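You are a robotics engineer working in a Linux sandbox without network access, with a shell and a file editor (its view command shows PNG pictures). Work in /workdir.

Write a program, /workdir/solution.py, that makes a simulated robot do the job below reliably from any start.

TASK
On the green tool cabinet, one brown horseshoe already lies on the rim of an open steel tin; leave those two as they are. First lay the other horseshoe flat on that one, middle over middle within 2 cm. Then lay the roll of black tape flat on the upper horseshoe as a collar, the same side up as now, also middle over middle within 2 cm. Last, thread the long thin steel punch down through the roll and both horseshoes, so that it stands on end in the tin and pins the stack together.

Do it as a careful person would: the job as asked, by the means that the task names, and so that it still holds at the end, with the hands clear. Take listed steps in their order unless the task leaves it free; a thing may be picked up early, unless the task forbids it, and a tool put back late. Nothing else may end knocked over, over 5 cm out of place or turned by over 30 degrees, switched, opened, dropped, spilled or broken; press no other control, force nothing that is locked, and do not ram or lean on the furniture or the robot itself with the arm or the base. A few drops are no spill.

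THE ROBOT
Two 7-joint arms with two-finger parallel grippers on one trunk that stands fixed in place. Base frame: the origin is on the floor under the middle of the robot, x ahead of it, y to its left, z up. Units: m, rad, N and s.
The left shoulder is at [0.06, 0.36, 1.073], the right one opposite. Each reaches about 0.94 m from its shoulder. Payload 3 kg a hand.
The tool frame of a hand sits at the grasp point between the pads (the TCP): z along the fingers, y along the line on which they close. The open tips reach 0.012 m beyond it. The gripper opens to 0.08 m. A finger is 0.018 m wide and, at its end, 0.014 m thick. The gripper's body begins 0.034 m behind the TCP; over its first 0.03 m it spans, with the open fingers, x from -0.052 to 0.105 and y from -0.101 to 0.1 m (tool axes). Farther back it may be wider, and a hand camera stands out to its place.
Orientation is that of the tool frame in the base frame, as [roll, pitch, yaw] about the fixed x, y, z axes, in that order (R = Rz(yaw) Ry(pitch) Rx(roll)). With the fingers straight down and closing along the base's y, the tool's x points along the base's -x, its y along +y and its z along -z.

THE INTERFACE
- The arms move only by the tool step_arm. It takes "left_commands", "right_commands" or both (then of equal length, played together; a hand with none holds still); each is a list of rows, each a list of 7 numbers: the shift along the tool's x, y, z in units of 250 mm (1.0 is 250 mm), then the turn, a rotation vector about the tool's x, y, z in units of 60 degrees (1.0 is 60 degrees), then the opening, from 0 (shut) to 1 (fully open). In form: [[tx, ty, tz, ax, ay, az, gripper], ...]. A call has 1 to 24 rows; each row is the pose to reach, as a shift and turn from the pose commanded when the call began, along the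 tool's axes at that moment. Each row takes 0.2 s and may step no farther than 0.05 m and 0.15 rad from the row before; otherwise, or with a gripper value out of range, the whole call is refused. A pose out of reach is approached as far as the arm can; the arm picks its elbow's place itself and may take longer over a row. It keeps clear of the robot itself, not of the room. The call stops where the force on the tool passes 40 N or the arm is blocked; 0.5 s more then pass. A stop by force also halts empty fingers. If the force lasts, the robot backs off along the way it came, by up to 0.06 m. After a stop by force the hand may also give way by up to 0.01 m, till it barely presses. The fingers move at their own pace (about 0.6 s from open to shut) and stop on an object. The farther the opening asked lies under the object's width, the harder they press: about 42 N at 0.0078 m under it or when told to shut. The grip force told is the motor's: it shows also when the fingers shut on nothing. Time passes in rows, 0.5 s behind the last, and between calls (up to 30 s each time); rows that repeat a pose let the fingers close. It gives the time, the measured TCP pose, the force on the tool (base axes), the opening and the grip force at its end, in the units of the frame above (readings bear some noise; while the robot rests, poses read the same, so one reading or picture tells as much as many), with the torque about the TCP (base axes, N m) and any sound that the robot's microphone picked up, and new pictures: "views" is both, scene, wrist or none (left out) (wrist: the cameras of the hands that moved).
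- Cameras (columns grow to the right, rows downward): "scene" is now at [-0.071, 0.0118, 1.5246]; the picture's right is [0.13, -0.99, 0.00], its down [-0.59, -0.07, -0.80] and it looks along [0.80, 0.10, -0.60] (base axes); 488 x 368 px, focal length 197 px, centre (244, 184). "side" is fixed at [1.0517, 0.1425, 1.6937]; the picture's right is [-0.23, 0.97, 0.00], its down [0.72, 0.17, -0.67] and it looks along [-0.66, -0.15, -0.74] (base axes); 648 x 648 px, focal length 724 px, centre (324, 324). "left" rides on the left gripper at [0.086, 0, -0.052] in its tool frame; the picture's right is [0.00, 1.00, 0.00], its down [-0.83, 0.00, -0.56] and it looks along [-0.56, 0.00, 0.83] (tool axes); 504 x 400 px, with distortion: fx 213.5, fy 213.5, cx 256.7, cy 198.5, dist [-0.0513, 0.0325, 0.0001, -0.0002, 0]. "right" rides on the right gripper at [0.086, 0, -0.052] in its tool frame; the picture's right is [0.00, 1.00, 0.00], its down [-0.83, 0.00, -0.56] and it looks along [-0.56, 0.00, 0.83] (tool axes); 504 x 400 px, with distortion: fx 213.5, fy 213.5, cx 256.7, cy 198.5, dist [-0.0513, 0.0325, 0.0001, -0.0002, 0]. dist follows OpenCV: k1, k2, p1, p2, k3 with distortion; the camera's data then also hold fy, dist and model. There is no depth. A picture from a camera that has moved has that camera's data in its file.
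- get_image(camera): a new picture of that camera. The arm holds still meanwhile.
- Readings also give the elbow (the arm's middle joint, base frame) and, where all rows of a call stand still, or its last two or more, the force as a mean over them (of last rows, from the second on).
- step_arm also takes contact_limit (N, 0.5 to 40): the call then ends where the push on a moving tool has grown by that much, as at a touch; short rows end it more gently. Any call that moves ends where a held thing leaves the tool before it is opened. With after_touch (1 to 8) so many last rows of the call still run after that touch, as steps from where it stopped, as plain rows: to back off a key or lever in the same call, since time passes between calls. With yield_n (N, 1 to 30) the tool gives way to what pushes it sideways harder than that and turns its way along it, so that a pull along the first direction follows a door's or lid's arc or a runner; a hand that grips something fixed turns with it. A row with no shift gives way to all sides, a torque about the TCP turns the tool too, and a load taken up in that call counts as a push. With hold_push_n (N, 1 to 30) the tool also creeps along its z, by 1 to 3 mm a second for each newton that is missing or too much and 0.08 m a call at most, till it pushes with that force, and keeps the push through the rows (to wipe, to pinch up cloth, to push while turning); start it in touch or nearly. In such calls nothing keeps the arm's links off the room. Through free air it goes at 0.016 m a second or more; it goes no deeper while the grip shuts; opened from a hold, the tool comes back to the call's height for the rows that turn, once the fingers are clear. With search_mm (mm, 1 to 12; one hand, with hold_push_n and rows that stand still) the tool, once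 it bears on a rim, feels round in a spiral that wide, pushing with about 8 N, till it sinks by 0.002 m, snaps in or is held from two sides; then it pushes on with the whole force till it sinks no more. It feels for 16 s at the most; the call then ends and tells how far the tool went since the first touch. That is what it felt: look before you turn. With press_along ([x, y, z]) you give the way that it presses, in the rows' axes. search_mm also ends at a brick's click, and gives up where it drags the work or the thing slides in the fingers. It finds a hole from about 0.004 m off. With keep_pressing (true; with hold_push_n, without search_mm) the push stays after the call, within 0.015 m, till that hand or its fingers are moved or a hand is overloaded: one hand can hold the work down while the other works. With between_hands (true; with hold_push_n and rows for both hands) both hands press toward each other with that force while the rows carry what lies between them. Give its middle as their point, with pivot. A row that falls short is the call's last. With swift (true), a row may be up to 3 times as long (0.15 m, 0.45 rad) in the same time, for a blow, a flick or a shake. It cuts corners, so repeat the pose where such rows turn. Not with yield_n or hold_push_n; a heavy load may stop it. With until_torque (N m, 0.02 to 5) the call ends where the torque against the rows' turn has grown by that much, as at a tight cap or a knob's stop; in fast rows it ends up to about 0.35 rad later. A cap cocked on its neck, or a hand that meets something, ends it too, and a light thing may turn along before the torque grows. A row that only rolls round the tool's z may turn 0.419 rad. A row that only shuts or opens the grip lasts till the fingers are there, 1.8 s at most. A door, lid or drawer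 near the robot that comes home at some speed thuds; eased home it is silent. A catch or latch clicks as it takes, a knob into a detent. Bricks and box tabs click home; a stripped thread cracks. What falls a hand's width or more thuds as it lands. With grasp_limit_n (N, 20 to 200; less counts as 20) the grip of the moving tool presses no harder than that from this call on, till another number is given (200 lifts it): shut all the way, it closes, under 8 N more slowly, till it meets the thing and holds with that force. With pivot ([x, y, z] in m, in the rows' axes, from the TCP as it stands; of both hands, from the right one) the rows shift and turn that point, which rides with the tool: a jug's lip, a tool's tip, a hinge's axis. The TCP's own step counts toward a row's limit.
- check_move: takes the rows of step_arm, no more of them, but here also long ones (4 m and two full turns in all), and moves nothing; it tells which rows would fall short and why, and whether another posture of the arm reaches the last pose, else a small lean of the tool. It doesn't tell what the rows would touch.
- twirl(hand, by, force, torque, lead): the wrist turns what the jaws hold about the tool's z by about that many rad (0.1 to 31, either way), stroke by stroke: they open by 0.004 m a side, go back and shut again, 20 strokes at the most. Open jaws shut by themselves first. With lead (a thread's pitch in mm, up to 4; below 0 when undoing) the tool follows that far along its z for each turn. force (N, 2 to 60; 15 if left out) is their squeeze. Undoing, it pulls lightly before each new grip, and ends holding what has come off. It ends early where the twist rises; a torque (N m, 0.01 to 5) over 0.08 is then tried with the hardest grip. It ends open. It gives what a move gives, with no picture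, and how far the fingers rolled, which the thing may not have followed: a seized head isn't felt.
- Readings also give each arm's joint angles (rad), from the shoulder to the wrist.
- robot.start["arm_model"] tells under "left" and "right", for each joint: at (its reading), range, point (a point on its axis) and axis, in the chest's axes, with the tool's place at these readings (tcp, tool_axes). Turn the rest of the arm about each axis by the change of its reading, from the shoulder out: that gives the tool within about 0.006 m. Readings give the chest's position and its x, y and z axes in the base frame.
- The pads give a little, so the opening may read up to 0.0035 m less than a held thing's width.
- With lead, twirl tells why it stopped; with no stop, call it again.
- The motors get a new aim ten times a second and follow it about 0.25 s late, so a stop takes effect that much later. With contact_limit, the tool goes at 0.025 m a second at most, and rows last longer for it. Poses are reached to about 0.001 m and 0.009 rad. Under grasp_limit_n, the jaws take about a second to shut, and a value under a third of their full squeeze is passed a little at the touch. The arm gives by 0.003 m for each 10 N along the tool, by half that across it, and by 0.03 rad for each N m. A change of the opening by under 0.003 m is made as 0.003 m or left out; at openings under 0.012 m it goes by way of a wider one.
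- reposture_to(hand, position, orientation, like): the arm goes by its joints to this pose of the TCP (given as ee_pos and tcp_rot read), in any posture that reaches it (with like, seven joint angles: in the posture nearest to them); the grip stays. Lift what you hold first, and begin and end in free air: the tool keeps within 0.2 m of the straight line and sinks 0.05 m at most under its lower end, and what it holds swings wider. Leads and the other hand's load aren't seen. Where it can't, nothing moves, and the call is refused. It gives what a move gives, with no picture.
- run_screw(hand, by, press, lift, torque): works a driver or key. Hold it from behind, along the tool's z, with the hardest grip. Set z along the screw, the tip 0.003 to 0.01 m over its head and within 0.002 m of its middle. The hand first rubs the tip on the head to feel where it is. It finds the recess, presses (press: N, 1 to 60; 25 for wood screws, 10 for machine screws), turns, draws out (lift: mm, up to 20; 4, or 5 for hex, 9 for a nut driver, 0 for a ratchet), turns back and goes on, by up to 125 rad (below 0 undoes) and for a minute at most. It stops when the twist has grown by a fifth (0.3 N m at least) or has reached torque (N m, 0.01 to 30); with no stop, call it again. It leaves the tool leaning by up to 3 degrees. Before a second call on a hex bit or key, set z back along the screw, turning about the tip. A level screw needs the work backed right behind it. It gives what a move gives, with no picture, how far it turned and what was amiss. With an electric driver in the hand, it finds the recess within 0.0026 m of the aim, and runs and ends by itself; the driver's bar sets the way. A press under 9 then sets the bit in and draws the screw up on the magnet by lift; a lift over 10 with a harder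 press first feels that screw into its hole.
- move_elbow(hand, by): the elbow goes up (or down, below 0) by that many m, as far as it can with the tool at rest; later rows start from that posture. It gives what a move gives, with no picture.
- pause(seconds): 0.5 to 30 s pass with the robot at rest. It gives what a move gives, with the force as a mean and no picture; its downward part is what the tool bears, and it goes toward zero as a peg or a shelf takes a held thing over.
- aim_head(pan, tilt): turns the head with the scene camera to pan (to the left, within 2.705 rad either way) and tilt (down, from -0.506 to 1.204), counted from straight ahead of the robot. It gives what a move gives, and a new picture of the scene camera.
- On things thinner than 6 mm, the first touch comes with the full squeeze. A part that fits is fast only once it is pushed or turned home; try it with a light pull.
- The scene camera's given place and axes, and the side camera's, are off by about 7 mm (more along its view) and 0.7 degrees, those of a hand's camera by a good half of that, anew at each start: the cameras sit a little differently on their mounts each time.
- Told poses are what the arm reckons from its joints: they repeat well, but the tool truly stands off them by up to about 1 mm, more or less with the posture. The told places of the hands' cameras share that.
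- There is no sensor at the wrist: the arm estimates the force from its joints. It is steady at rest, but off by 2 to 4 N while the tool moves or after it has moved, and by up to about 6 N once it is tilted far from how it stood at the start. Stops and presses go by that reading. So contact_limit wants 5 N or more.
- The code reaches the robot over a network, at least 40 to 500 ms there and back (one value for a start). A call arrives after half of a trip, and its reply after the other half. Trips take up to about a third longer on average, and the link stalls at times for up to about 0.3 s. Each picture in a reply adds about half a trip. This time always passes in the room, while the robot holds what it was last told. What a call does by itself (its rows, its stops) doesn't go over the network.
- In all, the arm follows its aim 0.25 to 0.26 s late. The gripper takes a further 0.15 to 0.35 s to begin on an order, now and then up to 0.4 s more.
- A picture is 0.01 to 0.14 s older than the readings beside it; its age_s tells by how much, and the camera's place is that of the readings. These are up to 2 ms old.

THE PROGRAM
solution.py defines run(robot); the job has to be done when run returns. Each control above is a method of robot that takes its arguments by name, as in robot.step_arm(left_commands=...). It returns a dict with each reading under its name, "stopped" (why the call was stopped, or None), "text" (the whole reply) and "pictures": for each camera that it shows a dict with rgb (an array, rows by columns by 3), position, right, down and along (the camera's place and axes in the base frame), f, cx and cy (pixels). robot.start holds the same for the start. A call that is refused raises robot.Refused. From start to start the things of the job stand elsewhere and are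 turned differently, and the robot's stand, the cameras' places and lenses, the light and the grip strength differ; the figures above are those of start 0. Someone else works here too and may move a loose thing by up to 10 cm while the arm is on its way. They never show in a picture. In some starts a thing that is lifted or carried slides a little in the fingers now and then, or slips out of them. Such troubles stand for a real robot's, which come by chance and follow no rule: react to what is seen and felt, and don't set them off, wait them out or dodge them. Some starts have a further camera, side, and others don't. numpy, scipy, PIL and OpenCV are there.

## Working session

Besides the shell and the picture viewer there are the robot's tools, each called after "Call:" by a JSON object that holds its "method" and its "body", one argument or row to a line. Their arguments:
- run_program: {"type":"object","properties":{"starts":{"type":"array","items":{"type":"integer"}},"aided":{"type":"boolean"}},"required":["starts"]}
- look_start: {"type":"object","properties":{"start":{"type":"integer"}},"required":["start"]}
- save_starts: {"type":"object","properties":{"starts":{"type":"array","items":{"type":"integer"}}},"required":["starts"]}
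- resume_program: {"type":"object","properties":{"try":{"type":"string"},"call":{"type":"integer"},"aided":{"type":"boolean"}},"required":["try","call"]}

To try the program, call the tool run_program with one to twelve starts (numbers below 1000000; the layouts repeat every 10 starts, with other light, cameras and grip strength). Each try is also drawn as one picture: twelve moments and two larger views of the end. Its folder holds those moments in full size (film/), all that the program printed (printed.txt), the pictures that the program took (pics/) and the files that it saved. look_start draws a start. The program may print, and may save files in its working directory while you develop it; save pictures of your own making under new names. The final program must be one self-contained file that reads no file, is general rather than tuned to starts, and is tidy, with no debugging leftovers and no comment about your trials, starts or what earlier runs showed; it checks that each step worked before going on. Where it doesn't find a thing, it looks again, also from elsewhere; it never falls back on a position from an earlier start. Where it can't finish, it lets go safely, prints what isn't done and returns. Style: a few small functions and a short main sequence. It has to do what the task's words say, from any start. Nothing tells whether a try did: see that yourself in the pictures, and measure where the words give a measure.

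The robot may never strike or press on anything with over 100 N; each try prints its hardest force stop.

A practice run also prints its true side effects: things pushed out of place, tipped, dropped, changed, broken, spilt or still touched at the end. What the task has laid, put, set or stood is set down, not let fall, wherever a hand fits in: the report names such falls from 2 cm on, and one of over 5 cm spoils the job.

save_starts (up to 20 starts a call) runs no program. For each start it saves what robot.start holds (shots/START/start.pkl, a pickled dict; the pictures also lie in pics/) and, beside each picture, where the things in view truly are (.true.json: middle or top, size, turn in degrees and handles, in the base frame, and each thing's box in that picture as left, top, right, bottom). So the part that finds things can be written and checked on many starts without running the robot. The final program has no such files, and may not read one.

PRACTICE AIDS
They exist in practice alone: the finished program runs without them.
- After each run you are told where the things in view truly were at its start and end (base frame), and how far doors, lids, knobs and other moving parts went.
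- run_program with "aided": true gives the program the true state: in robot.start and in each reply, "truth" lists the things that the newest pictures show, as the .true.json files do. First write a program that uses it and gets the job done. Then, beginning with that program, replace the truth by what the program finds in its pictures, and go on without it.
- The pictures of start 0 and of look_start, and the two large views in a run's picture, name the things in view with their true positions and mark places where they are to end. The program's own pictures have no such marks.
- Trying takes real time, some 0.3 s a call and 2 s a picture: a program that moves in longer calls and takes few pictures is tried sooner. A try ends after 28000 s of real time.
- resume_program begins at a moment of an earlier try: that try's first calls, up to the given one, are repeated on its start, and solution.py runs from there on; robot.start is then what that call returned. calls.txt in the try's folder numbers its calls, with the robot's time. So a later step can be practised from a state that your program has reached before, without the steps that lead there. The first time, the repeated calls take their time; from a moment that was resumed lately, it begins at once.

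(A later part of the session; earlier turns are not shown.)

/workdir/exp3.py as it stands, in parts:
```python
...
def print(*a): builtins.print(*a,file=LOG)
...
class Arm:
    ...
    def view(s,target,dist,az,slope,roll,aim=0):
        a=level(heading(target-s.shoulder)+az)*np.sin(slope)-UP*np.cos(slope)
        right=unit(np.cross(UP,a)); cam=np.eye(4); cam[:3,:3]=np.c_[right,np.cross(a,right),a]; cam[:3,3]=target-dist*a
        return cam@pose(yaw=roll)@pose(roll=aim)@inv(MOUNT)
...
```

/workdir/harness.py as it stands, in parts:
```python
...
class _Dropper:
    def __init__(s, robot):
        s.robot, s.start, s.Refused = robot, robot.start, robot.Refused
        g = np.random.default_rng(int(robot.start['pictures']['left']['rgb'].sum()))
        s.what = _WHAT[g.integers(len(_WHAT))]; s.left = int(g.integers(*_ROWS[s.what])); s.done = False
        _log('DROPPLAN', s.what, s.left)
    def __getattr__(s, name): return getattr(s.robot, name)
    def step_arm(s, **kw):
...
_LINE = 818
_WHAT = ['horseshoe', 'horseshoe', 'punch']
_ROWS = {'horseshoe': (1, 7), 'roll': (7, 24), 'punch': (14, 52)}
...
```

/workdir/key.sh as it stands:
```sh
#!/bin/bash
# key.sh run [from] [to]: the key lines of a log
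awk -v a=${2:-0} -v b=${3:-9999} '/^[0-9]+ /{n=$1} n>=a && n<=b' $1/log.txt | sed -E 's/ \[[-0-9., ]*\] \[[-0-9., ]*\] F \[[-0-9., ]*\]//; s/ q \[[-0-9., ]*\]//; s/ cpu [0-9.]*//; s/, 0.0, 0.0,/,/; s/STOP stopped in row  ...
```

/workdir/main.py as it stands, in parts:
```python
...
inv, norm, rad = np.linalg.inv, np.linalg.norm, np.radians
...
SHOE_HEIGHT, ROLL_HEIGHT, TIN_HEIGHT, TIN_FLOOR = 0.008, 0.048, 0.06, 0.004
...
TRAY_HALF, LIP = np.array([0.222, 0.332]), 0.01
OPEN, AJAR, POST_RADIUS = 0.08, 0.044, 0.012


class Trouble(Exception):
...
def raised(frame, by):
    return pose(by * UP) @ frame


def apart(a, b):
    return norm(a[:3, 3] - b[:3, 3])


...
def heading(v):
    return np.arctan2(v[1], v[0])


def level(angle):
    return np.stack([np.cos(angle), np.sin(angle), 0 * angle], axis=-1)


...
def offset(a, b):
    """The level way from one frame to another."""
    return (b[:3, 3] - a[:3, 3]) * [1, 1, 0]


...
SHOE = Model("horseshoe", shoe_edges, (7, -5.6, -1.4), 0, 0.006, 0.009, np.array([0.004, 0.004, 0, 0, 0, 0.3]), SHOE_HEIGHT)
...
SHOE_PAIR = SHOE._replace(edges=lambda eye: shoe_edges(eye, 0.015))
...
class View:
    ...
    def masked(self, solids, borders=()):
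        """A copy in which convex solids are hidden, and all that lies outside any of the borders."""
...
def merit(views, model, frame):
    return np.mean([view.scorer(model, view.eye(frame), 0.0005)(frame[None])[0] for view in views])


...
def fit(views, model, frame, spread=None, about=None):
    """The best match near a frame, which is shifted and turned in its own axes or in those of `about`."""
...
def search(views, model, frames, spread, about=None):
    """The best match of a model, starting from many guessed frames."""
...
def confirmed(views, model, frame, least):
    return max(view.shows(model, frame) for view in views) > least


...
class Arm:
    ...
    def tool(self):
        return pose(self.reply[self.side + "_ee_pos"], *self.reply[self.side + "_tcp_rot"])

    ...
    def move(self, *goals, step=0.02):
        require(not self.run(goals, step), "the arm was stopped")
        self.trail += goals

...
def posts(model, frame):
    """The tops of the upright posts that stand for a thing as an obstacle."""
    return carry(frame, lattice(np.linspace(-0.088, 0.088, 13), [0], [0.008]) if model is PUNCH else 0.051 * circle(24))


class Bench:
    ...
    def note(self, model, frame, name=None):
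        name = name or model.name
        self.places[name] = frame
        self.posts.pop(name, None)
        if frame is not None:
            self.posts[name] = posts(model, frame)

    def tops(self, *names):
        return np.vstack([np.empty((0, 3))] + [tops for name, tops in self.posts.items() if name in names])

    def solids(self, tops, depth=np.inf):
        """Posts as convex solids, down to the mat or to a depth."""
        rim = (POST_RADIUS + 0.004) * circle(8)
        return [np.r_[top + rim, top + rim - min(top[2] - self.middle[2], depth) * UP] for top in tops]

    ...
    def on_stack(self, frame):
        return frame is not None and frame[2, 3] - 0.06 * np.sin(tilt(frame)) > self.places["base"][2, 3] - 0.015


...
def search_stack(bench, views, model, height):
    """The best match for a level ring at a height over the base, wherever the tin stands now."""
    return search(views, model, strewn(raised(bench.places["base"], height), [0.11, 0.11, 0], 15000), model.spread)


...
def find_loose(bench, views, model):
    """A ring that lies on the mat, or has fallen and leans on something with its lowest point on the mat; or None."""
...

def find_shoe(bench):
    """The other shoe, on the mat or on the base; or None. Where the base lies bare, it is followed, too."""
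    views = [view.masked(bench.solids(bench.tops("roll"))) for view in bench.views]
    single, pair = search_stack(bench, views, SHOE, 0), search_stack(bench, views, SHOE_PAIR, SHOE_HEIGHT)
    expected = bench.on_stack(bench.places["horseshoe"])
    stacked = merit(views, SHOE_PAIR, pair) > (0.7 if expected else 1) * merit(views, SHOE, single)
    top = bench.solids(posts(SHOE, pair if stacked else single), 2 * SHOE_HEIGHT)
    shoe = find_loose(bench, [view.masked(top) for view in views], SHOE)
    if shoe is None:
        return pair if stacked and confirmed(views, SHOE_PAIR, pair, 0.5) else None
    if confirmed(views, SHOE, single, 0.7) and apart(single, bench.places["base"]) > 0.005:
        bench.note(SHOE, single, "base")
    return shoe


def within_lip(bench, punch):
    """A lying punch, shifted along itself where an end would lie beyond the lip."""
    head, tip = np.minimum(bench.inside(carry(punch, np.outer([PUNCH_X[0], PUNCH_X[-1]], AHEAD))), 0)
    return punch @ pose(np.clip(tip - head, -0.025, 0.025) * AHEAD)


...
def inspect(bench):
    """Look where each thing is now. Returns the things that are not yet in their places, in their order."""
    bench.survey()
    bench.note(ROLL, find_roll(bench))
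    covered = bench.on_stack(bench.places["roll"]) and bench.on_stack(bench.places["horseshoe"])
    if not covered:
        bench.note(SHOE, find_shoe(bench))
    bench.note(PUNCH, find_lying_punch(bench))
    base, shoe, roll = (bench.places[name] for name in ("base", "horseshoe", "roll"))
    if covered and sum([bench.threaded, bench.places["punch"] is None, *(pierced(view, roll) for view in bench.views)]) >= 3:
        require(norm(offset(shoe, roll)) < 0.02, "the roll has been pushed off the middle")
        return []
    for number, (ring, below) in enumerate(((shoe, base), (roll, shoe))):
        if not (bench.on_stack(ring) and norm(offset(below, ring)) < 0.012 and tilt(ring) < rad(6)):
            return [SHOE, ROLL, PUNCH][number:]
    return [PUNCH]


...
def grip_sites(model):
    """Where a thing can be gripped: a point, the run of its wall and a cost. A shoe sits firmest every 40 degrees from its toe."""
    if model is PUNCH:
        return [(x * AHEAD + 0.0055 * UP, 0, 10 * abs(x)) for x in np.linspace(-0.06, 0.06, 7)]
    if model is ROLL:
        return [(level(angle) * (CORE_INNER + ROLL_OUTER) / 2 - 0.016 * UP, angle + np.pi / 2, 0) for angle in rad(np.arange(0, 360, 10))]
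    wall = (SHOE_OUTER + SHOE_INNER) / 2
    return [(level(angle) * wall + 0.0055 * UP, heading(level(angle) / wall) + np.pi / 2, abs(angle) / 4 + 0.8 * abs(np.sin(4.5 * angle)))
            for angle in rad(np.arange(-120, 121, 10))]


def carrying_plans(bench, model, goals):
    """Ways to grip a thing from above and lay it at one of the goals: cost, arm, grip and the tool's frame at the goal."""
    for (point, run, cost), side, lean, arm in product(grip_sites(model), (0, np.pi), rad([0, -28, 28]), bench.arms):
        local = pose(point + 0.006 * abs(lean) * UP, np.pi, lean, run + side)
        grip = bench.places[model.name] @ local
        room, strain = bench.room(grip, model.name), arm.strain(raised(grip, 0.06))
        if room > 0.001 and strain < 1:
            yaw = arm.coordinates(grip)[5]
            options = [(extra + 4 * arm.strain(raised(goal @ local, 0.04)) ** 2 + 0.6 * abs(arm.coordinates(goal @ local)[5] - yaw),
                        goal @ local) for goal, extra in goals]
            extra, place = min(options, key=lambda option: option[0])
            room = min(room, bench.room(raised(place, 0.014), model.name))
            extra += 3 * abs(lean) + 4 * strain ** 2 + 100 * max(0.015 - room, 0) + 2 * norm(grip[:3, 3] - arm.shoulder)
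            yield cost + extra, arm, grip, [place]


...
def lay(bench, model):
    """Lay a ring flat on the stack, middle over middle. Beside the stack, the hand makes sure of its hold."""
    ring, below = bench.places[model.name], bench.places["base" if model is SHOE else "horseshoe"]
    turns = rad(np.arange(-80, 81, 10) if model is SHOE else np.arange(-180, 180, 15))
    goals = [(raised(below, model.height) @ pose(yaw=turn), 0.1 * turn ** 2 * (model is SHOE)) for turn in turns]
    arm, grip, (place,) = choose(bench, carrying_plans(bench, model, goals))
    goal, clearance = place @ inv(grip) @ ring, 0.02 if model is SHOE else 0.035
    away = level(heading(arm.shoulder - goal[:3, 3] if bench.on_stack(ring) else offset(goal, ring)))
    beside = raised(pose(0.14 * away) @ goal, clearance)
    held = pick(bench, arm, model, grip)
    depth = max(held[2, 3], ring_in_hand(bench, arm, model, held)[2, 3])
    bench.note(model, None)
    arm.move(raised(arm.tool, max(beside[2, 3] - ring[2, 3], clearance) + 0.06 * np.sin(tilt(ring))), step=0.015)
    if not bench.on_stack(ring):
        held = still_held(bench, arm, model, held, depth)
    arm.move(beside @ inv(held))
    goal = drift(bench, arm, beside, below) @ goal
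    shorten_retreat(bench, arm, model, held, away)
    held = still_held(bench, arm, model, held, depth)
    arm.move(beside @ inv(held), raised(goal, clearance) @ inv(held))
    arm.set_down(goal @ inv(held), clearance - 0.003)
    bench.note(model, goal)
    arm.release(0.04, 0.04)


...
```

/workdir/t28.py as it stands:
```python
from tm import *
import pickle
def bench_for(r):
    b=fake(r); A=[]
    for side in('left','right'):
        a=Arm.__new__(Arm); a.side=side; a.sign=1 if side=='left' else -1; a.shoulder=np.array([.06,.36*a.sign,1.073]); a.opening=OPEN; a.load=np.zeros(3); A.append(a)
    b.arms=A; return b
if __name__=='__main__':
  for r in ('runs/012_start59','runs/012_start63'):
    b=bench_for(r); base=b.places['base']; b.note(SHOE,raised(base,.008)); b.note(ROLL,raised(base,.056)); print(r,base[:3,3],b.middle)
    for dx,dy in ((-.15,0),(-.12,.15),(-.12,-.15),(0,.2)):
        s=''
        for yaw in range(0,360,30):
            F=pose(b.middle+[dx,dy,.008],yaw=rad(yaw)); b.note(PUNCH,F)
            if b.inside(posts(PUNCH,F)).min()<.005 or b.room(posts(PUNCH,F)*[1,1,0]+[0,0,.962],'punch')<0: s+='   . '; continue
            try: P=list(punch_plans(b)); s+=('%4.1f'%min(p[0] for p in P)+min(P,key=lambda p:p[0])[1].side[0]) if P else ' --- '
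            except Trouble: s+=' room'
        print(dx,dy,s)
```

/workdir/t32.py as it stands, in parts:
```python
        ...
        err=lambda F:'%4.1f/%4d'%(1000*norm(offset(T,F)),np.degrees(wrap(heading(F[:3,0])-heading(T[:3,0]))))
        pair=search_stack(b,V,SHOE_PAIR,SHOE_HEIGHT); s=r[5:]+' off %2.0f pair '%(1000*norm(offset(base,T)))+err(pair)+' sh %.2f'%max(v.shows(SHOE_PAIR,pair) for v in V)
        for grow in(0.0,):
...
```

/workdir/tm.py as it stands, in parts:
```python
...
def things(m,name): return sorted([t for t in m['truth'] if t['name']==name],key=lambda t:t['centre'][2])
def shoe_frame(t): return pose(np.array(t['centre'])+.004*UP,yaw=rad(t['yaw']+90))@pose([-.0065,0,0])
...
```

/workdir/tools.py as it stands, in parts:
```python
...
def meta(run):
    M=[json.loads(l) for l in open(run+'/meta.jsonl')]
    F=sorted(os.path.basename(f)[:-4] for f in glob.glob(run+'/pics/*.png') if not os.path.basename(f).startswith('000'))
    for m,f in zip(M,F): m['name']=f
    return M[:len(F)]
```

```bash
cd /workdir; python - <<'E'
s=open('main.py').read()
a=s.index('def find_shoe(bench):'); b=s.index('def within_lip')
s=s[:a]+'''def find_astray(bench, views, pair):
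    """A shoe that lies on the base but off its middle, where that suits the views better than a neat pair; or None."""
    beyond = [view.masked(bench.solids(bench.tops("base"), 0)) for view in views]
    shoe = fit(views, SHOE, search_stack(bench, beyond, SHOE, SHOE_HEIGHT))
    clear = merit(views, SHOE, shoe) > merit(views, SHOE_PAIR, pair) and confirmed(views, SHOE, shoe, 0.7)
    return shoe if clear and norm(offset(bench.places["base"], shoe)) > ASTRAY else None


def find_shoe(bench):
    """The other shoe, on the mat or on the base; or None. Where the base lies bare, it is followed, too."""
    views = [view.masked(bench.solids(bench.tops("roll"))) for view in bench.views]
    single, pair = search_stack(bench, views, SHOE, 0), search_stack(bench, views, SHOE_PAIR, SHOE_HEIGHT)
    expected = bench.on_stack(bench.places["horseshoe"])
    stacked = merit(views, SHOE_PAIR, pair) > (0.7 if expected else 1) * merit(views, SHOE, single)
    top = bench.solids(posts(SHOE, pair if stacked else single), 2 * SHOE_HEIGHT)
    shoe = find_loose(bench, [view.masked(top) for view in views], SHOE)
    if shoe is None:
        shoe = find_astray(bench, views, pair)
        return pair if shoe is None and stacked and confirmed(views, SHOE_PAIR, pair, 0.8) else shoe
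    if confirmed(views, SHOE, single, 0.7) and apart(single, bench.places["base"]) > 0.005:
        bench.note(SHOE, single, "base")
    return shoe


'''+s[b:]
s=s.replace('norm(offset(below, ring)) < 0.012 and','norm(offset(below, ring)) < ASTRAY and')
s=s.replace("OPEN, AJAR, POST_RADIUS = 0.08, 0.044, 0.012\n","OPEN, AJAR, POST_RADIUS = 0.08, 0.044, 0.012\nASTRAY = 0.012  # a ring that lies farther off the middle is laid anew\n")
open('main.py','w').write(s)
s=open('t31.py').read()
a=s.index("        pair=search_stack")
s=s[:a]+'''        b.views=V; b.note(SHOE,None if r.endswith('76') else T); F=find_shoe(b)
        print(r[5:],'off %2.0f'%(1000*norm(offset(base,T))),None if F is None else err(F))
'''
s=s.replace("[::2]+","+").replace("(4 if","(8 if")
open('t32.py','w').write(s)
E
python t32.py; grep -h "confirmed" runs/013*/log.txt runs/010*/log.txt | grep "horseshoe" | grep -E ", 103[5-7], " | grep -oE "\[[01]\.[0-9]+, [01]\.[0-9]+\]" | tr -d '[],' | awk '{print ($1>$2)?$1:$2}' | sort | uniq -c | head -8
```

```text
014_start76 off 21  0.8/   0
014_start76 off 21  1.0/   0
014_start76 off 21  0.6/   0
014_start76 off 21  1.0/   0
014_start76 off 21  0.5/   0
014_start76 off 21  0.9/   0
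014_start76 off 21  0.9/   0
014_start76 off 21  1.4/   0
013_start25 off  2  0.7/   0
013_start41 off  1  1.0/-104
013_start42 off  0  3.7/  -2
013_start45 off  1  4.4/-137
013_start53 off  1  2.2/ -98
013_start62 off  1  2.7/  -1
013_start64 off  2  0.7/  99
013_start65 off  2  1.6/  -4
013_start66 off  0  1.2/ 107
013_start67 off  2  2.9/   0
013_start68 off  1  2.2/  -2
013_start74 off  2  5.3/ -99
014_start77 off  2  1.0/   0
014_start84 off  2  0.5/  77
      2 0.89
      3 0.9
      2 0.91
      1 0.93
      3 0.94
      5 0.95
      1 0.96
      1 0.97
```

```bash
cd /workdir; sed -i 's/confirmed(views, SHOE_PAIR, pair, 0.8) else shoe/confirmed(views, SHOE_PAIR, pair, 0.7) else shoe/' main.py; grep -h DROPPLAN runs/014*/log.txt | tr '\n' ' '; python - <<'E'
import re
s=open('main.py').read(); h=open('harness.py').read()
n=[i for i,l in enumerate(s.split('\n'),1) if 'arm.move(beside @ inv(held), raised(goal' in l][0]
h=re.sub(r'_LINE = \d+','_LINE = %d'%n,h)
h=h.replace("s.done = False\n","s.done = False\n        if abs(robot.start['truth'][0]['centre'][0] - _X76) < .002: s.what, s.left = 'horseshoe', _R76\n") if '_X76' not in h else h
import json
M=[json.loads(l) for l in open('runs/014_start76/meta.jsonl')]
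r=int(re.search(r'DROPPLAN horseshoe (\d+)',open('runs/014_start76/log.txt').read()).group(1))
h=h.replace("if abs(robot.start['truth'][0]['centre'][0] - _X76) < .002:","if any(t['name'] == 'horseshoe' and abs(t['centre'][0] - .621) + abs(t['centre'][1] + .152) < .004 for t in robot.start['truth']):").replace('_R76',str(r))
h=h.replace("_WHAT = ['horseshoe', 'horseshoe', 'punch']","_WHAT = ['punch']")
open('harness.py','w').write(h)
E
cat main.py debug.py harness.py > solution.py
```

```text
DROPPLAN horseshoe 1 DROPPLAN horseshoe 2 DROPPLAN horseshoe 1 DROPPLAN horseshoe 1 DROPPLAN horseshoe 1 DROPPLAN horseshoe 6 DROPPLAN horseshoe 5 DROPPLAN horseshoe 1 DROPPLAN horseshoe 2 DROPPLAN horseshoe 4 
```

Call:
{"method": "run_program", "body": {
  "starts": [76,80,81,82,83,85,87,88,89,94],
  "aided": true
}}

```text
start 76: the program ran to its end; ended at 264 s after 132 calls; force stops 0; side effects: none; picture: runs/015_start76/film.png
truly, at the start (base frame, m): horseshoe middle [0.621, -0.152, 0.964], turned 123.0 degrees; horseshoe middle [0.7, 0.151, 1.024], turned -80.0 degrees; duct tape middle [0.476, 0.326, 0.984], turned -32.0 degrees; hot punch middle [0.505, 0.08, 0.968], turned -90.0 degrees; offcut tin middle [0.693, 0.15, 0.99], turned -80.0 degrees; tape measure middle [0.769, -0.14, 0.993], turned -90.0 degrees; top tool cabinet drawer middle [0.531, 0.08, 0.872], slid to 0.0 (shut 0.0, open 0.375)
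truly, at the end (base frame, m): horseshoe middle [0.696, 0.143, 1.032], turned -160.0 degrees; horseshoe middle [0.7, 0.151, 1.024], turned -80.0 degrees; duct tape middle [0.696, 0.15, 1.06], turned -34.0 degrees; hot punch middle [0.716, 0.164, 1.057], turned -24.0 degrees; offcut tin middle [0.693, 0.15, 0.99], turned -80.0 degrees; tape measure middle [0.769, -0.14, 0.993], turned -90.0 degrees
truly, parts that move: top tool cabinet drawer slides from 0 (shut) to 375 (open) mm: 0 at the start, 0 to 0 on the way, 0 at the end; second tool cabinet drawer slides from 0 (shut) to 375 (open) mm: 0 at the start, 0 to 0 on the way, 0 at the end; third tool cabinet drawer slides from 0 (shut) to 375 (open) mm: 0 at the start, 0 to 0 on the way, 0 at the end; fourth tool cabinet drawer slides from 0 (shut) to 375 (open) mm: 0 at the start, 0 to 0 on the way, 0 at the end
Done: the horseshoes and the roll are stacked, and the punch stands in the tin.

start 80: the program ran to its end; ended at 331 s after 151 calls; force stops 0; side effects: none; picture: runs/015_start80/film.png
truly, at the start (base frame, m): horseshoe middle [0.516, -0.129, 0.964], turned 40.0 degrees; horseshoe middle [0.686, -0.004, 1.024], turned 22.0 degrees; duct tape middle [0.658, 0.248, 0.984], turned -96.0 degrees; hot punch middle [0.555, 0.08, 0.968], turned -90.0 degrees; offcut tin middle [0.689, -0.011, 0.99], turned 22.0 degrees; tape measure middle [0.819, -0.14, 0.993], turned -90.0 degrees; top tool cabinet drawer middle [0.581, 0.08, 0.872], slid to 0.0 (shut 0.0, open 0.375)
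truly, at the end (base frame, m): horseshoe middle [0.687, -0.003, 1.032], turned 33.0 degrees; horseshoe middle [0.686, -0.004, 1.024], turned 22.0 degrees; duct tape middle [0.691, -0.01, 1.06], turned -90.0 degrees; hot punch middle [0.713, 0.0, 1.057], turned -145.0 degrees; offcut tin middle [0.689, -0.011, 0.99], turned 22.0 degrees
truly, parts that move: top tool cabinet drawer slides from 0 (shut) to 375 (open) mm: 0 at the start, 0 to 0 on the way, 0 at the end; second tool cabinet drawer slides from 0 (shut) to 375 (open) mm: 0 at the start, 0 to 0 on the way, 0 at the end; third tool cabinet drawer slides from 0 (shut) to 375 (open) mm: 0 at the start, 0 to 0 on the way, 0 at the end; fourth tool cabinet drawer slides from 0 (shut) to 375 (open) mm: 0 at the start, 0 to 0 on the way, 0 at the end
Done: the horseshoes and the roll are stacked, and the punch stands in the tin.

start 81: the program ran to its end; ended at 428 s after 218 calls; force stops 0; side effects: none; picture: runs/015_start81/film.png
truly, at the start (base frame, m): horseshoe middle [0.644, -0.228, 0.964], turned -70.0 degrees; horseshoe middle [0.735, 0.019, 1.024], turned 114.0 degrees; duct tape middle [0.79, 0.171, 0.984], turned -71.0 degrees; hot punch middle [0.555, 0.03, 0.968], turned -90.0 degrees; offcut tin middle [0.742, 0.022, 0.99], turned 114.0 degrees
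truly, at the end (base frame, m): horseshoe middle [0.737, 0.013, 1.032], turned 174.0 degrees; horseshoe middle [0.735, 0.019, 1.024], turned 114.0 degrees; duct tape middle [0.742, 0.022, 1.06], turned -63.0 degrees; hot punch middle [0.765, 0.032, 1.057], turned 147.0 degrees; offcut tin middle [0.742, 0.022, 0.99], turned 114.0 degrees
truly, parts that move: top tool cabinet drawer slides from 0 (shut) to 375 (open) mm: 0 at the start, 0 to 0 on the way, 0 at the end; second tool cabinet drawer slides from 0 (shut) to 375 (open) mm: 0 at the start, 0 to 0 on the way, 0 at the end; third tool cabinet drawer slides from 0 (shut) to 375 (open) mm: 0 at the start, 0 to 0 on the way, 0 at the end; fourth tool cabinet drawer slides from 0 (shut) to 375 (open) mm: 0 at the start, 0 to 0 on the way, 0 at the end
Done: the horseshoes and the roll are stacked, and the punch stands in the tin.

start 82: the program ran to its end; ended at 299 s after 157 calls; force stops 0; side effects: none; picture: runs/015_start82/film.png
truly, at the start (base frame, m): horseshoe middle [0.479, -0.176, 0.964], turned 43.0 degrees; horseshoe middle [0.634, -0.043, 1.024], turned -96.0 degrees; duct tape middle [0.642, 0.285, 0.984], turned -124.0 degrees; hot punch middle [0.505, 0.08, 0.968], turned -90.0 degrees; offcut tin middle [0.626, -0.042, 0.99], turned -96.0 degrees; top tool cabinet drawer middle [0.531, 0.08, 0.872], slid to 0.0 (shut 0.0, open 0.375); tape measure middle [0.769, -0.14, 0.993], turned -90.0 degrees
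truly, at the end (base frame, m): horseshoe middle [0.628, -0.037, 1.032], turned -13.0 degrees; horseshoe middle [0.635, -0.045, 1.024], turned -95.0 degrees; duct tape middle [0.63, -0.043, 1.06], turned -135.0 degrees; hot punch middle [0.651, -0.055, 1.058], turned -72.0 degrees; offcut tin middle [0.629, -0.048, 0.99], turned -94.0 degrees; tape measure middle [0.769, -0.14, 0.993], turned -90.0 degrees
truly, parts that move: top tool cabinet drawer slides from 0 (shut) to 375 (open) mm: 0 at the start, 0 to 0 on the way, 0 at the end; second tool cabinet drawer slides from 0 (shut) to 375 (open) mm: 0 at the start, 0 to 0 on the way, 0 at the end; third tool cabinet drawer slides from 0 (shut) to 375 (open) mm: 0 at the start, 0 to 0 on the way, 0 at the end; fourth tool cabinet drawer slides from 0 (shut) to 375 (open) mm: 0 at the start, 0 to 0 on the way, 0 at the end
Done: the horseshoes and the roll are stacked, and the punch stands in the tin.

start 83: the program ran to its end; ended at 240 s after 126 calls; force stops 0; side effects: none; picture: runs/015_start83/film.png
truly, at the start (base frame, m): horseshoe middle [0.709, -0.172, 0.964], turned -15.0 degrees; horseshoe middle [0.734, 0.015, 1.024], turned 70.0 degrees; duct tape middle [0.812, 0.204, 0.984], turned 168.0 degrees; hot punch middle [0.555, 0.03, 0.968], turned -90.0 degrees; offcut tin middle [0.741, 0.013, 0.99], turned 70.0 degrees; tape measure middle [0.819, -0.19, 0.993], turned -90.0 degrees
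truly, at the end (base frame, m): horseshoe middle [0.741, 0.019, 1.032], turned -10.0 degrees; horseshoe middle [0.734, 0.015, 1.024], turned 70.0 degrees; duct tape middle [0.743, 0.01, 1.06], turned 161.0 degrees; hot punch middle [0.764, 0.021, 1.057], turned -35.0 degrees; offcut tin middle [0.741, 0.013, 0.99], turned 70.0 degrees
truly, parts that move: top tool cabinet drawer slides from 0 (shut) to 375 (open) mm: 0 at the start, 0 to 0 on the way, 0 at the end; second tool cabinet drawer slides from 0 (shut) to 375 (open) mm: 0 at the start, 0 to 0 on the way, 0 at the end; third tool cabinet drawer slides from 0 (shut) to 375 (open) mm: 0 at the start, 0 to 0 on the way, 0 at the end; fourth tool cabinet drawer slides from 0 (shut) to 375 (open) mm: 0 at the start, 0 to 0 on the way, 0 at the end
Done: the horseshoes and the roll are stacked, and the punch stands in the tin.

start 85: the program ran to its end; ended at 262 s after 131 calls; force stops 0; side effects: none; picture: runs/015_start85/film.png
truly, at the start (base frame, m): horseshoe middle [0.705, -0.229, 0.964], turned -8.0 degrees; horseshoe middle [0.744, -0.012, 1.024], turned 172.0 degrees; duct tape middle [0.78, 0.151, 0.984], turned 28.0 degrees; hot punch middle [0.555, -0.02, 0.968], turned -90.0 degrees; offcut tin middle [0.745, -0.004, 0.99], turned 172.0 degrees; tape measure middle [0.819, -0.24, 0.993], turned -90.0 degrees
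truly, at the end (base frame, m): horseshoe middle [0.739, -0.009, 1.032], turned 111.0 degrees; horseshoe middle [0.744, -0.012, 1.024], turned 172.0 degrees; duct tape middle [0.742, -0.009, 1.06], turned 28.0 degrees; hot punch middle [0.763, -0.021, 1.057], turned -129.0 degrees; offcut tin middle [0.745, -0.004, 0.99], turned 172.0 degrees
truly, parts that move: top tool cabinet drawer slides from 0 (shut) to 375 (open) mm: 0 at the start, 0 to 0 on the way, 0 at the end; second tool cabinet drawer slides from 0 (shut) to 375 (open) mm: 0 at the start, 0 to 0 on the way, 0 at the end; third tool cabinet drawer slides from 0 (shut) to 375 (open) mm: 0 at the start, 0 to 0 on the way, 0 at the end; fourth tool cabinet drawer slides from 0 (shut) to 375 (open) mm: 0 at the start, 0 to 0 on the way, 0 at the end
Done: the horseshoes and the roll are stacked, and the punch stands in the tin.

start 87: the program ran to its end; ended at 273 s after 128 calls; force stops 0; side effects: none; picture: runs/015_start87/film.png
truly, at the start (base frame, m): horseshoe middle [0.62, -0.192, 0.964], turned 103.0 degrees; horseshoe middle [0.733, 0.092, 1.024], turned 141.0 degrees; duct tape middle [0.62, 0.345, 0.984], turned 77.0 degrees; hot punch middle [0.555, 0.08, 0.968], turned -90.0 degrees; offcut tin middle [0.738, 0.098, 0.99], turned 141.0 degrees; tape measure middle [0.819, -0.14, 0.993], turned -90.0 degrees
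truly, at the end (base frame, m): horseshoe middle [0.731, 0.095, 1.032], turned 100.0 degrees; horseshoe middle [0.733, 0.092, 1.024], turned 141.0 degrees; duct tape middle [0.74, 0.098, 1.06], turned 72.0 degrees; hot punch middle [0.76, 0.113, 1.057], turned -32.0 degrees; offcut tin middle [0.738, 0.098, 0.99], turned 141.0 degrees
truly, parts that move: top tool cabinet drawer slides from 0 (shut) to 375 (open) mm: 0 at the start, 0 to 0 on the way, 0 at the end; second tool cabinet drawer slides from 0 (shut) to 375 (open) mm: 0 at the start, 0 to 0 on the way, 0 at the end; third tool cabinet drawer slides from 0 (shut) to 375 (open) mm: 0 at the start, 0 to 0 on the way, 0 at the end; fourth tool cabinet drawer slides from 0 (shut) to 375 (open) mm: 0 at the start, 0 to 0 on the way, 0 at the end
Done: the horseshoes and the roll are stacked, and the punch stands in the tin.

start 88: the program ran to its end; ended at 316 s after 158 calls; force stops 0; side effects: none; picture: runs/015_start88/film.png
truly, at the start (base frame, m): horseshoe middle [0.645, -0.127, 0.964], turned 161.0 degrees; horseshoe middle [0.679, 0.018, 1.024], turned 149.0 degrees; duct tape middle [0.697, 0.218, 0.984], turned 17.0 degrees; hot punch middle [0.505, 0.03, 0.968], turned -90.0 degrees; offcut tin middle [0.683, 0.025, 0.99], turned 149.0 degrees; tape measure middle [0.769, -0.19, 0.993], turned -90.0 degrees; top tool cabinet drawer middle [0.531, 0.03, 0.872], slid to 0.0 (shut 0.0, open 0.375)
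truly, at the end (base frame, m): horseshoe middle [0.679, 0.018, 1.032], turned 156.0 degrees; horseshoe middle [0.679, 0.018, 1.024], turned 149.0 degrees; duct tape middle [0.682, 0.026, 1.06], turned 15.0 degrees; hot punch middle [0.703, 0.038, 1.057], turned -35.0 degrees; offcut tin middle [0.683, 0.025, 0.99], turned 149.0 degrees; tape measure middle [0.769, -0.19, 0.993], turned -90.0 degrees
truly, parts that move: top tool cabinet drawer slides from 0 (shut) to 375 (open) mm: 0 at the start, 0 to 0 on the way, 0 at the end; second tool cabinet drawer slides from 0 (shut) to 375 (open) mm: 0 at the start, 0 to 0 on the way, 0 at the end; third tool cabinet drawer slides from 0 (shut) to 375 (open) mm: 0 at the start, 0 to 0 on the way, 0 at the end; fourth tool cabinet drawer slides from 0 (shut) to 375 (open) mm: 0 at the start, 0 to 0 on the way, 0 at the end
Done: the horseshoes and the roll are stacked, and the punch stands in the tin.

start 89: the program ran to its end; ended at 249 s after 127 calls; force stops 0; side effects: none; picture: runs/015_start89/film.png
truly, at the start (base frame, m): horseshoe middle [0.538, -0.154, 0.964], turned -46.0 degrees; horseshoe middle [0.668, 0.08, 1.024], turned -90.0 degrees; duct tape middle [0.759, 0.347, 0.984], turned 123.0 degrees; hot punch middle [0.505, 0.08, 0.968], turned -90.0 degrees; offcut tin middle [0.66, 0.08, 0.99], turned -90.0 degrees; tape measure middle [0.769, -0.14, 0.993], turned -90.0 degrees
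truly, at the end (base frame, m): horseshoe middle [0.666, 0.085, 1.032], turned -49.0 degrees; horseshoe middle [0.668, 0.08, 1.024], turned -90.0 degrees; duct tape middle [0.664, 0.083, 1.06], turned 118.0 degrees; hot punch middle [0.687, 0.095, 1.058], turned -48.0 degrees; offcut tin middle [0.66, 0.08, 0.99], turned -90.0 degrees; tape measure middle [0.769, -0.14, 0.993], turned -90.0 degrees
truly, parts that move: top tool cabinet drawer slides from 0 (shut) to 375 (open) mm: 0 at the start, 0 to 0 on the way, 0 at the end; second tool cabinet drawer slides from 0 (shut) to 375 (open) mm: 0 at the start, 0 to 0 on the way, 0 at the end; third tool cabinet drawer slides from 0 (shut) to 375 (open) mm: 0 at the start, 0 to 0 on the way, 0 at the end; fourth tool cabinet drawer slides from 0 (shut) to 375 (open) mm: 0 at the start, 0 to 0 on the way, 0 at the end
Done: the horseshoes and the roll are stacked, and the punch stands in the tin.

start 94: the program ran to its end; ended at 317 s after 147 calls; force stops 0; side effects: none; picture: runs/015_start94/film.png
truly, at the start (base frame, m): horseshoe middle [0.467, -0.159, 0.964], turned 106.0 degrees; horseshoe middle [0.687, 0.044, 1.024], turned -86.0 degrees; duct tape middle [0.479, 0.335, 0.984], turned 49.0 degrees; hot punch middle [0.505, 0.08, 0.968], turned -90.0 degrees; offcut tin middle [0.679, 0.044, 0.99], turned -86.0 degrees; tape measure middle [0.769, -0.14, 0.993], turned -90.0 degrees; top tool cabinet drawer middle [0.531, 0.08, 0.872], slid to 0.0 (shut 0.0, open 0.375)
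truly, at the end (base frame, m): horseshoe middle [0.682, 0.037, 1.032], turned -168.0 degrees; horseshoe middle [0.687, 0.044, 1.024], turned -86.0 degrees; duct tape middle [0.685, 0.044, 1.06], turned 25.0 degrees; hot punch middle [0.705, 0.029, 1.057], turned 171.0 degrees; offcut tin middle [0.679, 0.044, 0.99], turned -86.0 degrees; tape measure middle [0.769, -0.14, 0.993], turned -90.0 degrees
truly, parts that move: top tool cabinet drawer slides from 0 (shut) to 375 (open) mm: 0 at the start, 0 to 0 on the way, 0 at the end; second tool cabinet drawer slides from 0 (shut) to 375 (open) mm: 0 at the start, 0 to 0 on the way, 0 at the end; third tool cabinet drawer slides from 0 (shut) to 375 (open) mm: 0 at the start, 0 to 0 on the way, 0 at the end; fourth tool cabinet drawer slides from 0 (shut) to 375 (open) mm: 0 at the start, 0 to 0 on the way, 0 at the end
Done: the horseshoes and the roll are stacked, and the punch stands in the tin.
```

```bash
cd /workdir; python summ.py '015*' | cut -c1-420
```

```text
015_start76 Done: th llll shoe 1/9 z1.032 roll 2 z1.060 punch 27 z1.057 lean 13 48:DROP-horseshoe 49:it slipped out of the fing@lay/move
015_start80 Done: th rllll shoe 3/1 z1.032 roll 2 z1.060 punch 26 z1.057 lean 13 96:DROP-punch 97:it slipped out of the fing@thread/move
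015_start81 Done: th rrrrllll shoe 4/6 z1.032 roll 5 z1.060 punch 25 z1.057 lean 12 45:it is sliding out of the f@lay/still_held 71:it is sliding out of the f@lay/still_held 94:it slipped out of the fing@lay/move 118:it slipped out of the fing@lay/move 163:DROP-punch 164:it slipped out of the fing@thread/move
015_start82 Done: th rrllr shoe 2/11 z1.032 roll 3 z1.060 punch 23 z1.058 lean 12 48:it is sliding out of the f@lay/still_held 121:DROP-punch 122:it slipped out of the fing@thread/move
015_start83 Done: th rlll shoe 0/8 z1.032 roll 4 z1.060 punch 24 z1.057 lean 12 91:DROP-punch 92:it slipped out of the fing@thread/move
015_start85 Done: th rlrr shoe 1/6 z1.032 roll 4 z1.060 punch 25 z1.057 lean 13 95:DROP-punch 96:it slipped out of the fing@thread/move
015_start87 Done: th llll shoe 1/4 z1.032 roll 3 z1.060 punch 27 z1.057 lean 12 91:DROP-punch 92:it slipped out of the fing@thread/move
015_start88 Done: th rlllll shoe 1/0 z1.032 roll 2 z1.060 punch 24 z1.057 lean 12 63:it has moved@lay/pick 105:DROP-punch 106:it slipped out of the fing@thread/move
015_start89 Done: th llll shoe 1/5 z1.032 roll 4 z1.060 punch 31 z1.058 lean 11 92:DROP-punch 93:it slipped out of the fing@thread/move
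015_start94 Done: th rllrr shoe 0/9 z1.032 roll 4 z1.060 punch 30 z1.057 lean 12 92:DROP-punch 93:it slipped out of the fing@thread/move
```

```bash
cd /workdir; for r in 014_start71 015_start81; do echo == $r; ./key.sh runs/$r 34 120 | grep -E "T horseshoe.*inhand|\* ring_in_hand|TROUBLE|choose \(|^[0-9]+ . grip<pick" | cut -c1-120 | awk '/TROUBLE/{print; skip=1; next} /choose/{skip=0} !skip' | head -32; done
```

```text
== 014_start71
 * choose ('right', [689.0, -245.8, 974.0, -180.0, 0.0, -111.9], [698.0, -8.7, 1042.0, 180.0, 0.0, 121.5])
42 r grip<pick<lay 84.0 w 0.0211 
 T horseshoe [0.647, -0.226, 0.964] -73.0 0 inhand [-3.8 46.5 10.3]
 * ring_in_hand ('horseshoe', [-0.8, 51.4, 6.7, 179.7, -0.0, -128.4], 'dz 0.9')
 T horseshoe [0.647, -0.225, 1.045] -73.0 3 inhand [-5.3 46.9 17. ]
 * ring_in_hand ('horseshoe', [-1.8, 50.8, 13.2, 178.2, 1.5, -128.8], 'dz 7.4')
TROUBLE it is sliding out of the fingers ['lay', 'still_held']
 * choose ('right', [691.8, -245.5, 974.0, -180.0, 0.0, -114.9], [698.0, -8.7, 1042.0, 180.0, 0.0, 121.5])
65 r grip<pick<lay 126.9 w 0.0207 
 T horseshoe [0.651, -0.223, 0.964] -77.0 0 inhand [-5. 47. 9.8]
 * ring_in_hand ('horseshoe', [-1.5, 51.3, 6.1, 179.9, 0.4, -128.2], 'dz 0.8')
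 T horseshoe [0.652, -0.223, 1.045] -77.0 3 inhand [-5.2 46.1 17.2]
 * ring_in_hand ('horseshoe', [-1.8, 51.7, 15.2, 179.1, 2.7, -127.0], 'dz 9.8')
TROUBLE it is sliding out of the fingers ['lay', 'still_held']
 * choose ('right', [693.6, -245.6, 974.0, -180.0, 0.0, -118.1], [698.0, -8.7, 1042.0, 180.0, 0.0, 121.5])
88 r grip<pick<lay 171.6 w 0.0211 
 T horseshoe [0.654, -0.221, 0.964] -80.0 0 inhand [-4. 46.9 9.8]
 * ring_in_hand ('horseshoe', [0.3, 51.7, 5.4, 179.5, 0.5, -130.0], 'dz 0.1')
 T horseshoe [0.655, -0.22, 1.052] -80.0 0 inhand [-5.1 46.6 9.6]
 * ring_in_hand ('horseshoe', [-1.5, 51.2, 6.9, -179.2, 0.9, -124.9], 'dz 1.5')
 T horseshoe [0.687, -0.114, 1.053] 165.0 1 inhand [-4.2 45.1 10.3]
 * ring_in_hand ('horseshoe', [-2.3, 51.4, 6.6, -179.2, 0.8, -124.4], 'dz -0.3')
TROUBLE it slipped out of the fingers ['lay', 'move', 'run']
 * choose ('left', [668.5, -37.8, 976.9, 180.0, -28.0, 58.2], [548.5, -97.8, 976.9, 180.0, -28.0, 58.2])
112 l grip<pick<draw_clear 225.7 w 0.0194 
 T horseshoe [0.714, -0.066, 0.964] 165.0 0 inhand [-4. 52.5 11.6]
 T horseshoe [0.594, -0.124, 0.976] 173.0 0 inhand [-4.8 52.4 11.7]
 T horseshoe [0.595, -0.126, 0.972] 173.0 0 inhand [-4. 52.8 11.5]
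 T horseshoe [0.595, -0.125, 0.964] 173.0 0 inhand [-4.2 52.3 11.7]
== 015_start81
 * choose ('right', [688.9, -249.3, 974.0, -180.0, 0.0, -112.9], [697.7, -9.2, 1042.0, 180.0, 0.0, 121.9])
42 r grip<pick<lay 77.3 w 0.0217 
 T horseshoe [0.647, -0.226, 0.964] -74.0 0 inhand [-1.7 45.9 9.5]
 * ring_in_hand ('horseshoe', [0.6, 50.3, 5.0, 179.5, -0.3, -128.9], 'dz -0.0')
 T horseshoe [0.649, -0.223, 1.05] -77.0 2 inhand [-5.1 45.5 11.9]
 * ring_in_hand ('horseshoe', [-3.6, 51.5, 8.0, 178.5, 1.2, -124.7], 'dz 3.0')
TROUBLE it is sliding out of the fingers ['lay', 'still_held']
 * choose ('right', [690.5, -249.1, 974.0, -180.0, 0.0, -120.0], [697.7, -9.2, 1042.0, 180.0, 0.0, 121.9])
65 r grip<pick<lay 121.9 w 0.0213 
 T horseshoe [0.652, -0.221, 0.964] -81.0 0 inhand [-2.5 46. 10.2]
 * ring_in_hand ('horseshoe', [-0.3, 51.1, 5.8, 179.4, -0.1, -126.9], 'dz 0.2')
 T horseshoe [0.653, -0.219, 1.05] -83.0 2 inhand [-4.9 45.8 11.8]
 * ring_in_hand ('horseshoe', [-3.1, 51.4, 8.2, 178.7, 1.2, -125.5], 'dz 2.5')
 T horseshoe [0.686, -0.112, 1.047] 165.0 4 inhand [-4.2 45.6 17.6]
 * ring_in_hand ('horseshoe', [-2.6, 51.3, 13.9, 175.3, 1.8, -124.6], 'dz 5.7')
TROUBLE it is sliding out of the fingers ['lay', 'still_held']
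 * choose ('right', [667.7, -178.3, 976.9, 180.0, -28.0, -14.9], [725.4, -30.4, 1044.9, 180.0, -28.0, -16.2])
92 r grip<pick<lay 176.9 w 0.0205 
 T horseshoe [0.682, -0.132, 0.964] 162.0 0 inhand [ -4. -47.2 13.3]
 * ring_in_hand ('horseshoe', [-2.9, -53.3, 10.0, 152.3, 0.9, 90.6], 'dz 2.2')
TROUBLE it slipped out of the fingers ['lay', 'move', 'run']
 * choose ('right', [637.4, -149.5, 974.0, 180.0, 0.0, 128.4], [697.7, -9.2, 1042.0, 180.0, 0.0, 121.9])
111 r grip<pick<lay 213.7 w 0.0213 
 T horseshoe [0.675, -0.123, 0.964] 167.0 0 inhand [-2.3 46.3 10.8]
 * ring_in_hand ('horseshoe', [-1.5, 51.0, 7.8, 179.4, -0.2, -127.4], 'dz 1.4')
 T horseshoe [0.677, -0.126, 1.049] 164.0 2 inhand [-5. 46. 12.8]
 * ring_in_hand ('horseshoe', [-3.0, 51.5, 8.9, 178.6, 0.7, -126.3], 'dz 2.5')
 T horseshoe [0.678, -0.11, 1.053] 163.0 1 inhand [-5.2 46.6 13. ]
 * ring_in_hand ('horseshoe', [-2.2, 52.0, 8.8, 178.6, 0.7, -126.2], 'dz -0.1')
TROUBLE it slipped out of the fingers ['lay', 'move', 'run']
```

```bash
cd /workdir; cat > t33.py <<'E'
from tm import *
import re
rows=[]
for r in sorted(glob.glob('runs/00[89]_*')+glob.glob('runs/01[0-9]_*')):
    try: M=meta(r)
    except Exception: continue
    seq=[]; 
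    for m in M:
        T=things(m,'horseshoe'); tool=np.array(m['tools'][m['side']])
        if not T: continue
        t=min(T,key=lambda t:norm(np.array(t['centre'])-tool[:3,3])); G=inv(shoe_frame(t))@tool
        if abs(norm(G[:2,3])-.052)>.01 or abs(G[2,3])>.045 or tool[2,2]>-.99: continue
        a=np.degrees(heading(G[:2,3])); d=(np.degrees(heading(G[:3,0]))-90-a+90)%180-90+a
        e=(a,d,1000*(t['centre'][2]-tool[2,3]),m['width'])
        if 'pick' in m['tag'] or 'follow' in m['tag']: seq=[e]; rows.append((r,seq))
        elif m['width']<.027 and seq and 'ring_in' in m['tag']: seq.append(e)
out=[]
for r,s in rows:
    if len(s)>1:
        k=s[-2] if len(s)==4 else s[min(2,len(s)-1)] if r>'runs/013' else s[1]
        out.append((k[0],k[1],s[0][1],k[2],k[3],r))
out.sort(key=lambda o:abs(o[0]))
import collections
for o in out: print('%4.0f n%4.0f (was %4.0f) z%5.1f w%.1f %s'%(abs(o[0]),o[1]*np.sign(o[0]),o[2]*np.sign(o[0]),o[3],o[4]*1000,('+' if o[0]>0 else '-')),end=' | ' if out.index(o)%4<3 else '\n')
E
python t33.py
```

```text
   0 n   0 (was    1) z -9.7 w22.1 + |    0 n   1 (was   -0) z -9.3 w21.8 - |    0 n   0 (was    0) z -9.1 w22.1 - |    0 n   0 (was   -1) z -9.3 w22.1 -
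   0 n   2 (was    0) z-10.8 w21.6 + |    0 n   0 (was    1) z -9.5 w22.0 + |    0 n   1 (was   -0) z -9.1 w22.0 - |    0 n   1 (was    1) z -9.5 w22.1 -
   1 n   1 (was    0) z-10.4 w21.8 + |    1 n   0 (was   -0) z-10.7 w21.8 + |    1 n   3 (was   -0) z-10.0 w21.6 - |    1 n   0 (was   -0) z -9.8 w21.8 +
   1 n   2 (was    0) z -8.5 w21.8 - |    1 n   2 (was    0) z -8.7 w22.0 + |    1 n   2 (was    0) z-10.6 w21.8 - |    1 n   2 (was   -1) z -9.1 w21.8 +
   2 n   2 (was    1) z-10.0 w21.8 + |    2 n   3 (was   -0) z -9.5 w21.8 + |    2 n   3 (was   -0) z-10.7 w21.8 - |    3 n   4 (was    0) z-10.3 w21.7 +
   3 n   4 (was   -1) z -9.4 w21.9 + |    8 n  15 (was   11) z-10.1 w21.4 - |   17 n  25 (was   19) z-11.9 w21.4 + |   18 n  25 (was   20) z-10.7 w21.1 +
  19 n  26 (was   21) z-11.1 w21.5 - |   19 n  25 (was   20) z-12.2 w21.1 + |   20 n  26 (was   22) z-11.4 w21.5 - |   20 n  25 (was   22) z-10.5 w20.8 -
  31 n  27 (was   31) z-15.6 w21.1 + |   36 n  33 (was   41) z-10.7 w21.1 + |   36 n  34 (was   43) z-12.0 w21.3 - |   36 n  36 (was   42) z-10.7 w21.1 +
  37 n  35 (was   42) z-13.0 w21.0 - |   37 n  37 (was   41) z-10.5 w21.0 - |   37 n  36 (was   42) z-10.9 w21.1 - |   37 n  34 (was   42) z -9.1 w21.3 +
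  37 n  36 (was   42) z -9.8 w21.0 + |   37 n  36 (was   42) z -9.7 w21.0 + |   37 n  37 (was   42) z -9.6 w21.1 - |   37 n  37 (was   41) z-11.5 w20.8 +
  37 n  37 (was   41) z -9.6 w21.1 + |   37 n  36 (was   41) z-11.8 w21.0 - |   38 n  36 (was   41) z-10.2 w20.9 + |   38 n  37 (was   42) z -9.7 w21.1 -
  38 n  37 (was   42) z -8.2 w21.1 - |   38 n  37 (was   42) z-11.8 w20.8 - |   38 n  39 (was   41) z -9.6 w20.8 - |   38 n  38 (was   41) z-11.5 w20.8 +
  38 n  37 (was   43) z-14.6 w20.8 + |   38 n  39 (was   42) z-15.9 w20.8 - |   38 n  35 (was   43) z-10.3 w21.1 + |   38 n  37 (was   43) z -9.1 w21.1 +
  38 n  38 (was   41) z -9.9 w21.1 - |   38 n  36 (was   42) z -9.5 w20.8 + |   38 n  37 (was   41) z-17.2 w20.7 - |   39 n  39 (was   42) z-15.8 w20.7 +
  39 n  37 (was   42) z -9.7 w21.1 - |   39 n  39 (was   42) z-10.0 w20.8 + |   39 n  37 (was   41) z-17.1 w20.7 - |   39 n  38 (was   41) z-10.1 w20.7 +
  39 n  38 (was   42) z -9.3 w20.9 - |   39 n  39 (was   42) z -9.0 w20.9 + |   39 n  39 (was   42) z-11.2 w20.8 + |   39 n  39 (was   41) z-10.2 w21.1 -
  40 n  40 (was   42) z-10.3 w20.6 + |   41 n  42 (was   42) z-10.2 w20.8 - |   45 n  49 (was   48) z -8.2 w20.9 - |   46 n  50 (was   51) z -9.4 w20.8 -
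  46 n  51 (was   52) z -9.5 w20.7 - |   47 n  51 (was   51) z-11.4 w20.5 - |   47 n  51 (was   51) z-10.2 w20.5 - |   48 n  52 (was   51) z -9.4 w20.6 -
  48 n  52 (was   52) z-10.8 w20.7 - |   48 n  53 (was   52) z-10.8 w20.5 + |   48 n  53 (was   51) z -9.2 w20.5 - |   49 n  54 (was   52) z-10.4 w20.3 -
  58 n  68 (was   62) z-13.4 w19.8 + |   67 n  72 (was   71) z-10.2 w19.8 + |   68 n  72 (was   70) z -9.7 w19.7 - |   76 n  74 (was   82) z-11.9 w19.6 +
  76 n  76 (was   82) z -4.0 w20.3 - |   76 n  75 (was   80) z-10.8 w20.2 - |   77 n  75 (was   81) z -9.9 w19.9 + |   77 n  75 (was   81) z-11.3 w19.8 -
  77 n  76 (was   80) z -9.7 w20.1 + |   77 n  76 (was   81) z-10.0 w20.0 - |   78 n  76 (was   80) z -9.3 w20.1 - |   79 n  76 (was   80) z-12.9 w20.0 -
  79 n  75 (was   80) z-11.7 w19.8 - |   79 n  75 (was   79) z-11.4 w20.0 - |   79 n  75 (was   81) z-12.0 w19.8 + |   80 n  76 (was   81) z-11.5 w19.8 -
  80 n  76 (was   81) z-12.3 w19.8 - |   80 n  75 (was   80) z-10.8 w19.7 - |   80 n  75 (was   80) z-12.8 w19.5 - |   81 n  76 (was   81) z-11.7 w19.8 -
  81 n  76 (was   80) z-10.7 w20.0 - |   81 n  77 (was   81) z-11.3 w20.1 - |  101 n 103 (was   99) z-10.2 w19.9 - |  109 n 115 (was  109) z-15.3 w20.5 -
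 110 n 115 (was  109) z-17.3 w20.5 - |  111 n 113 (was  109) z-12.7 w19.9 - |  111 n 114 (was  109) z-13.8 w20.4 - |  112 n 116 (was  109) z-16.2 w20.2 -
 120 n 116 (was  117) z-10.8 w20.0 + |  120 n 117 (was  118) z-10.1 w20.0 - |  121 n 116 (was  118) z-10.2 w20.3 + |  122 n 116 (was  121) z-10.5 w20.2 +
 122 n 117 (was  116) z -8.6 w20.1 + |  123 n 117 (was  120) z-10.7 w20.1 + |  123 n 117 (was  119) z-10.6 w20.1 - |  124 n 117 (was  118) z-10.1 w20.4 -
 124 n 116 (was  120) z -9.5 w20.1 + |  124 n 117 (was  120) z-11.3 w20.1 + |  124 n 117 (was  120) z-11.2 w20.2 + |  127 n 117 (was  118) z-16.6 w20.2 +
 129 n 120 (was  118) z-13.1 w20.0 - |  129 n 119 (was  118) z-12.0 w20.0 - | 
```

```bash
cd /workdir; python - <<'E'
s=open('main.py').read()
def rep(a,b):
    global s
    assert s.count(a)==1,(s.count(a),a); s=s.replace(a,b)
rep('''a point, the run of its wall and a cost. A shoe sits firmest every 40 degrees from its toe."""''','''a point, the run of its wall and a cost. A shoe sits firmest at the bends of its wall."""''')
rep('''heading(level(angle) / wall) + np.pi / 2, abs(angle) / 4 + 0.8 * abs(np.sin(4.5 * angle)))
            for angle in rad(np.arange(-120, 121, 10))]''','''heading(level(angle) / wall) + np.pi / 2, abs(angle) / 4)
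            for angle in rad(np.arange(-120, 121, 24))]''')
rep("extra += 3 * abs(lean) + 4","extra += (6 if model is SHOE else 3) * abs(lean) + 4")
open('main.py','w').write(s)
E
cat main.py debug.py > solution.py
```

```text
(no output)
```

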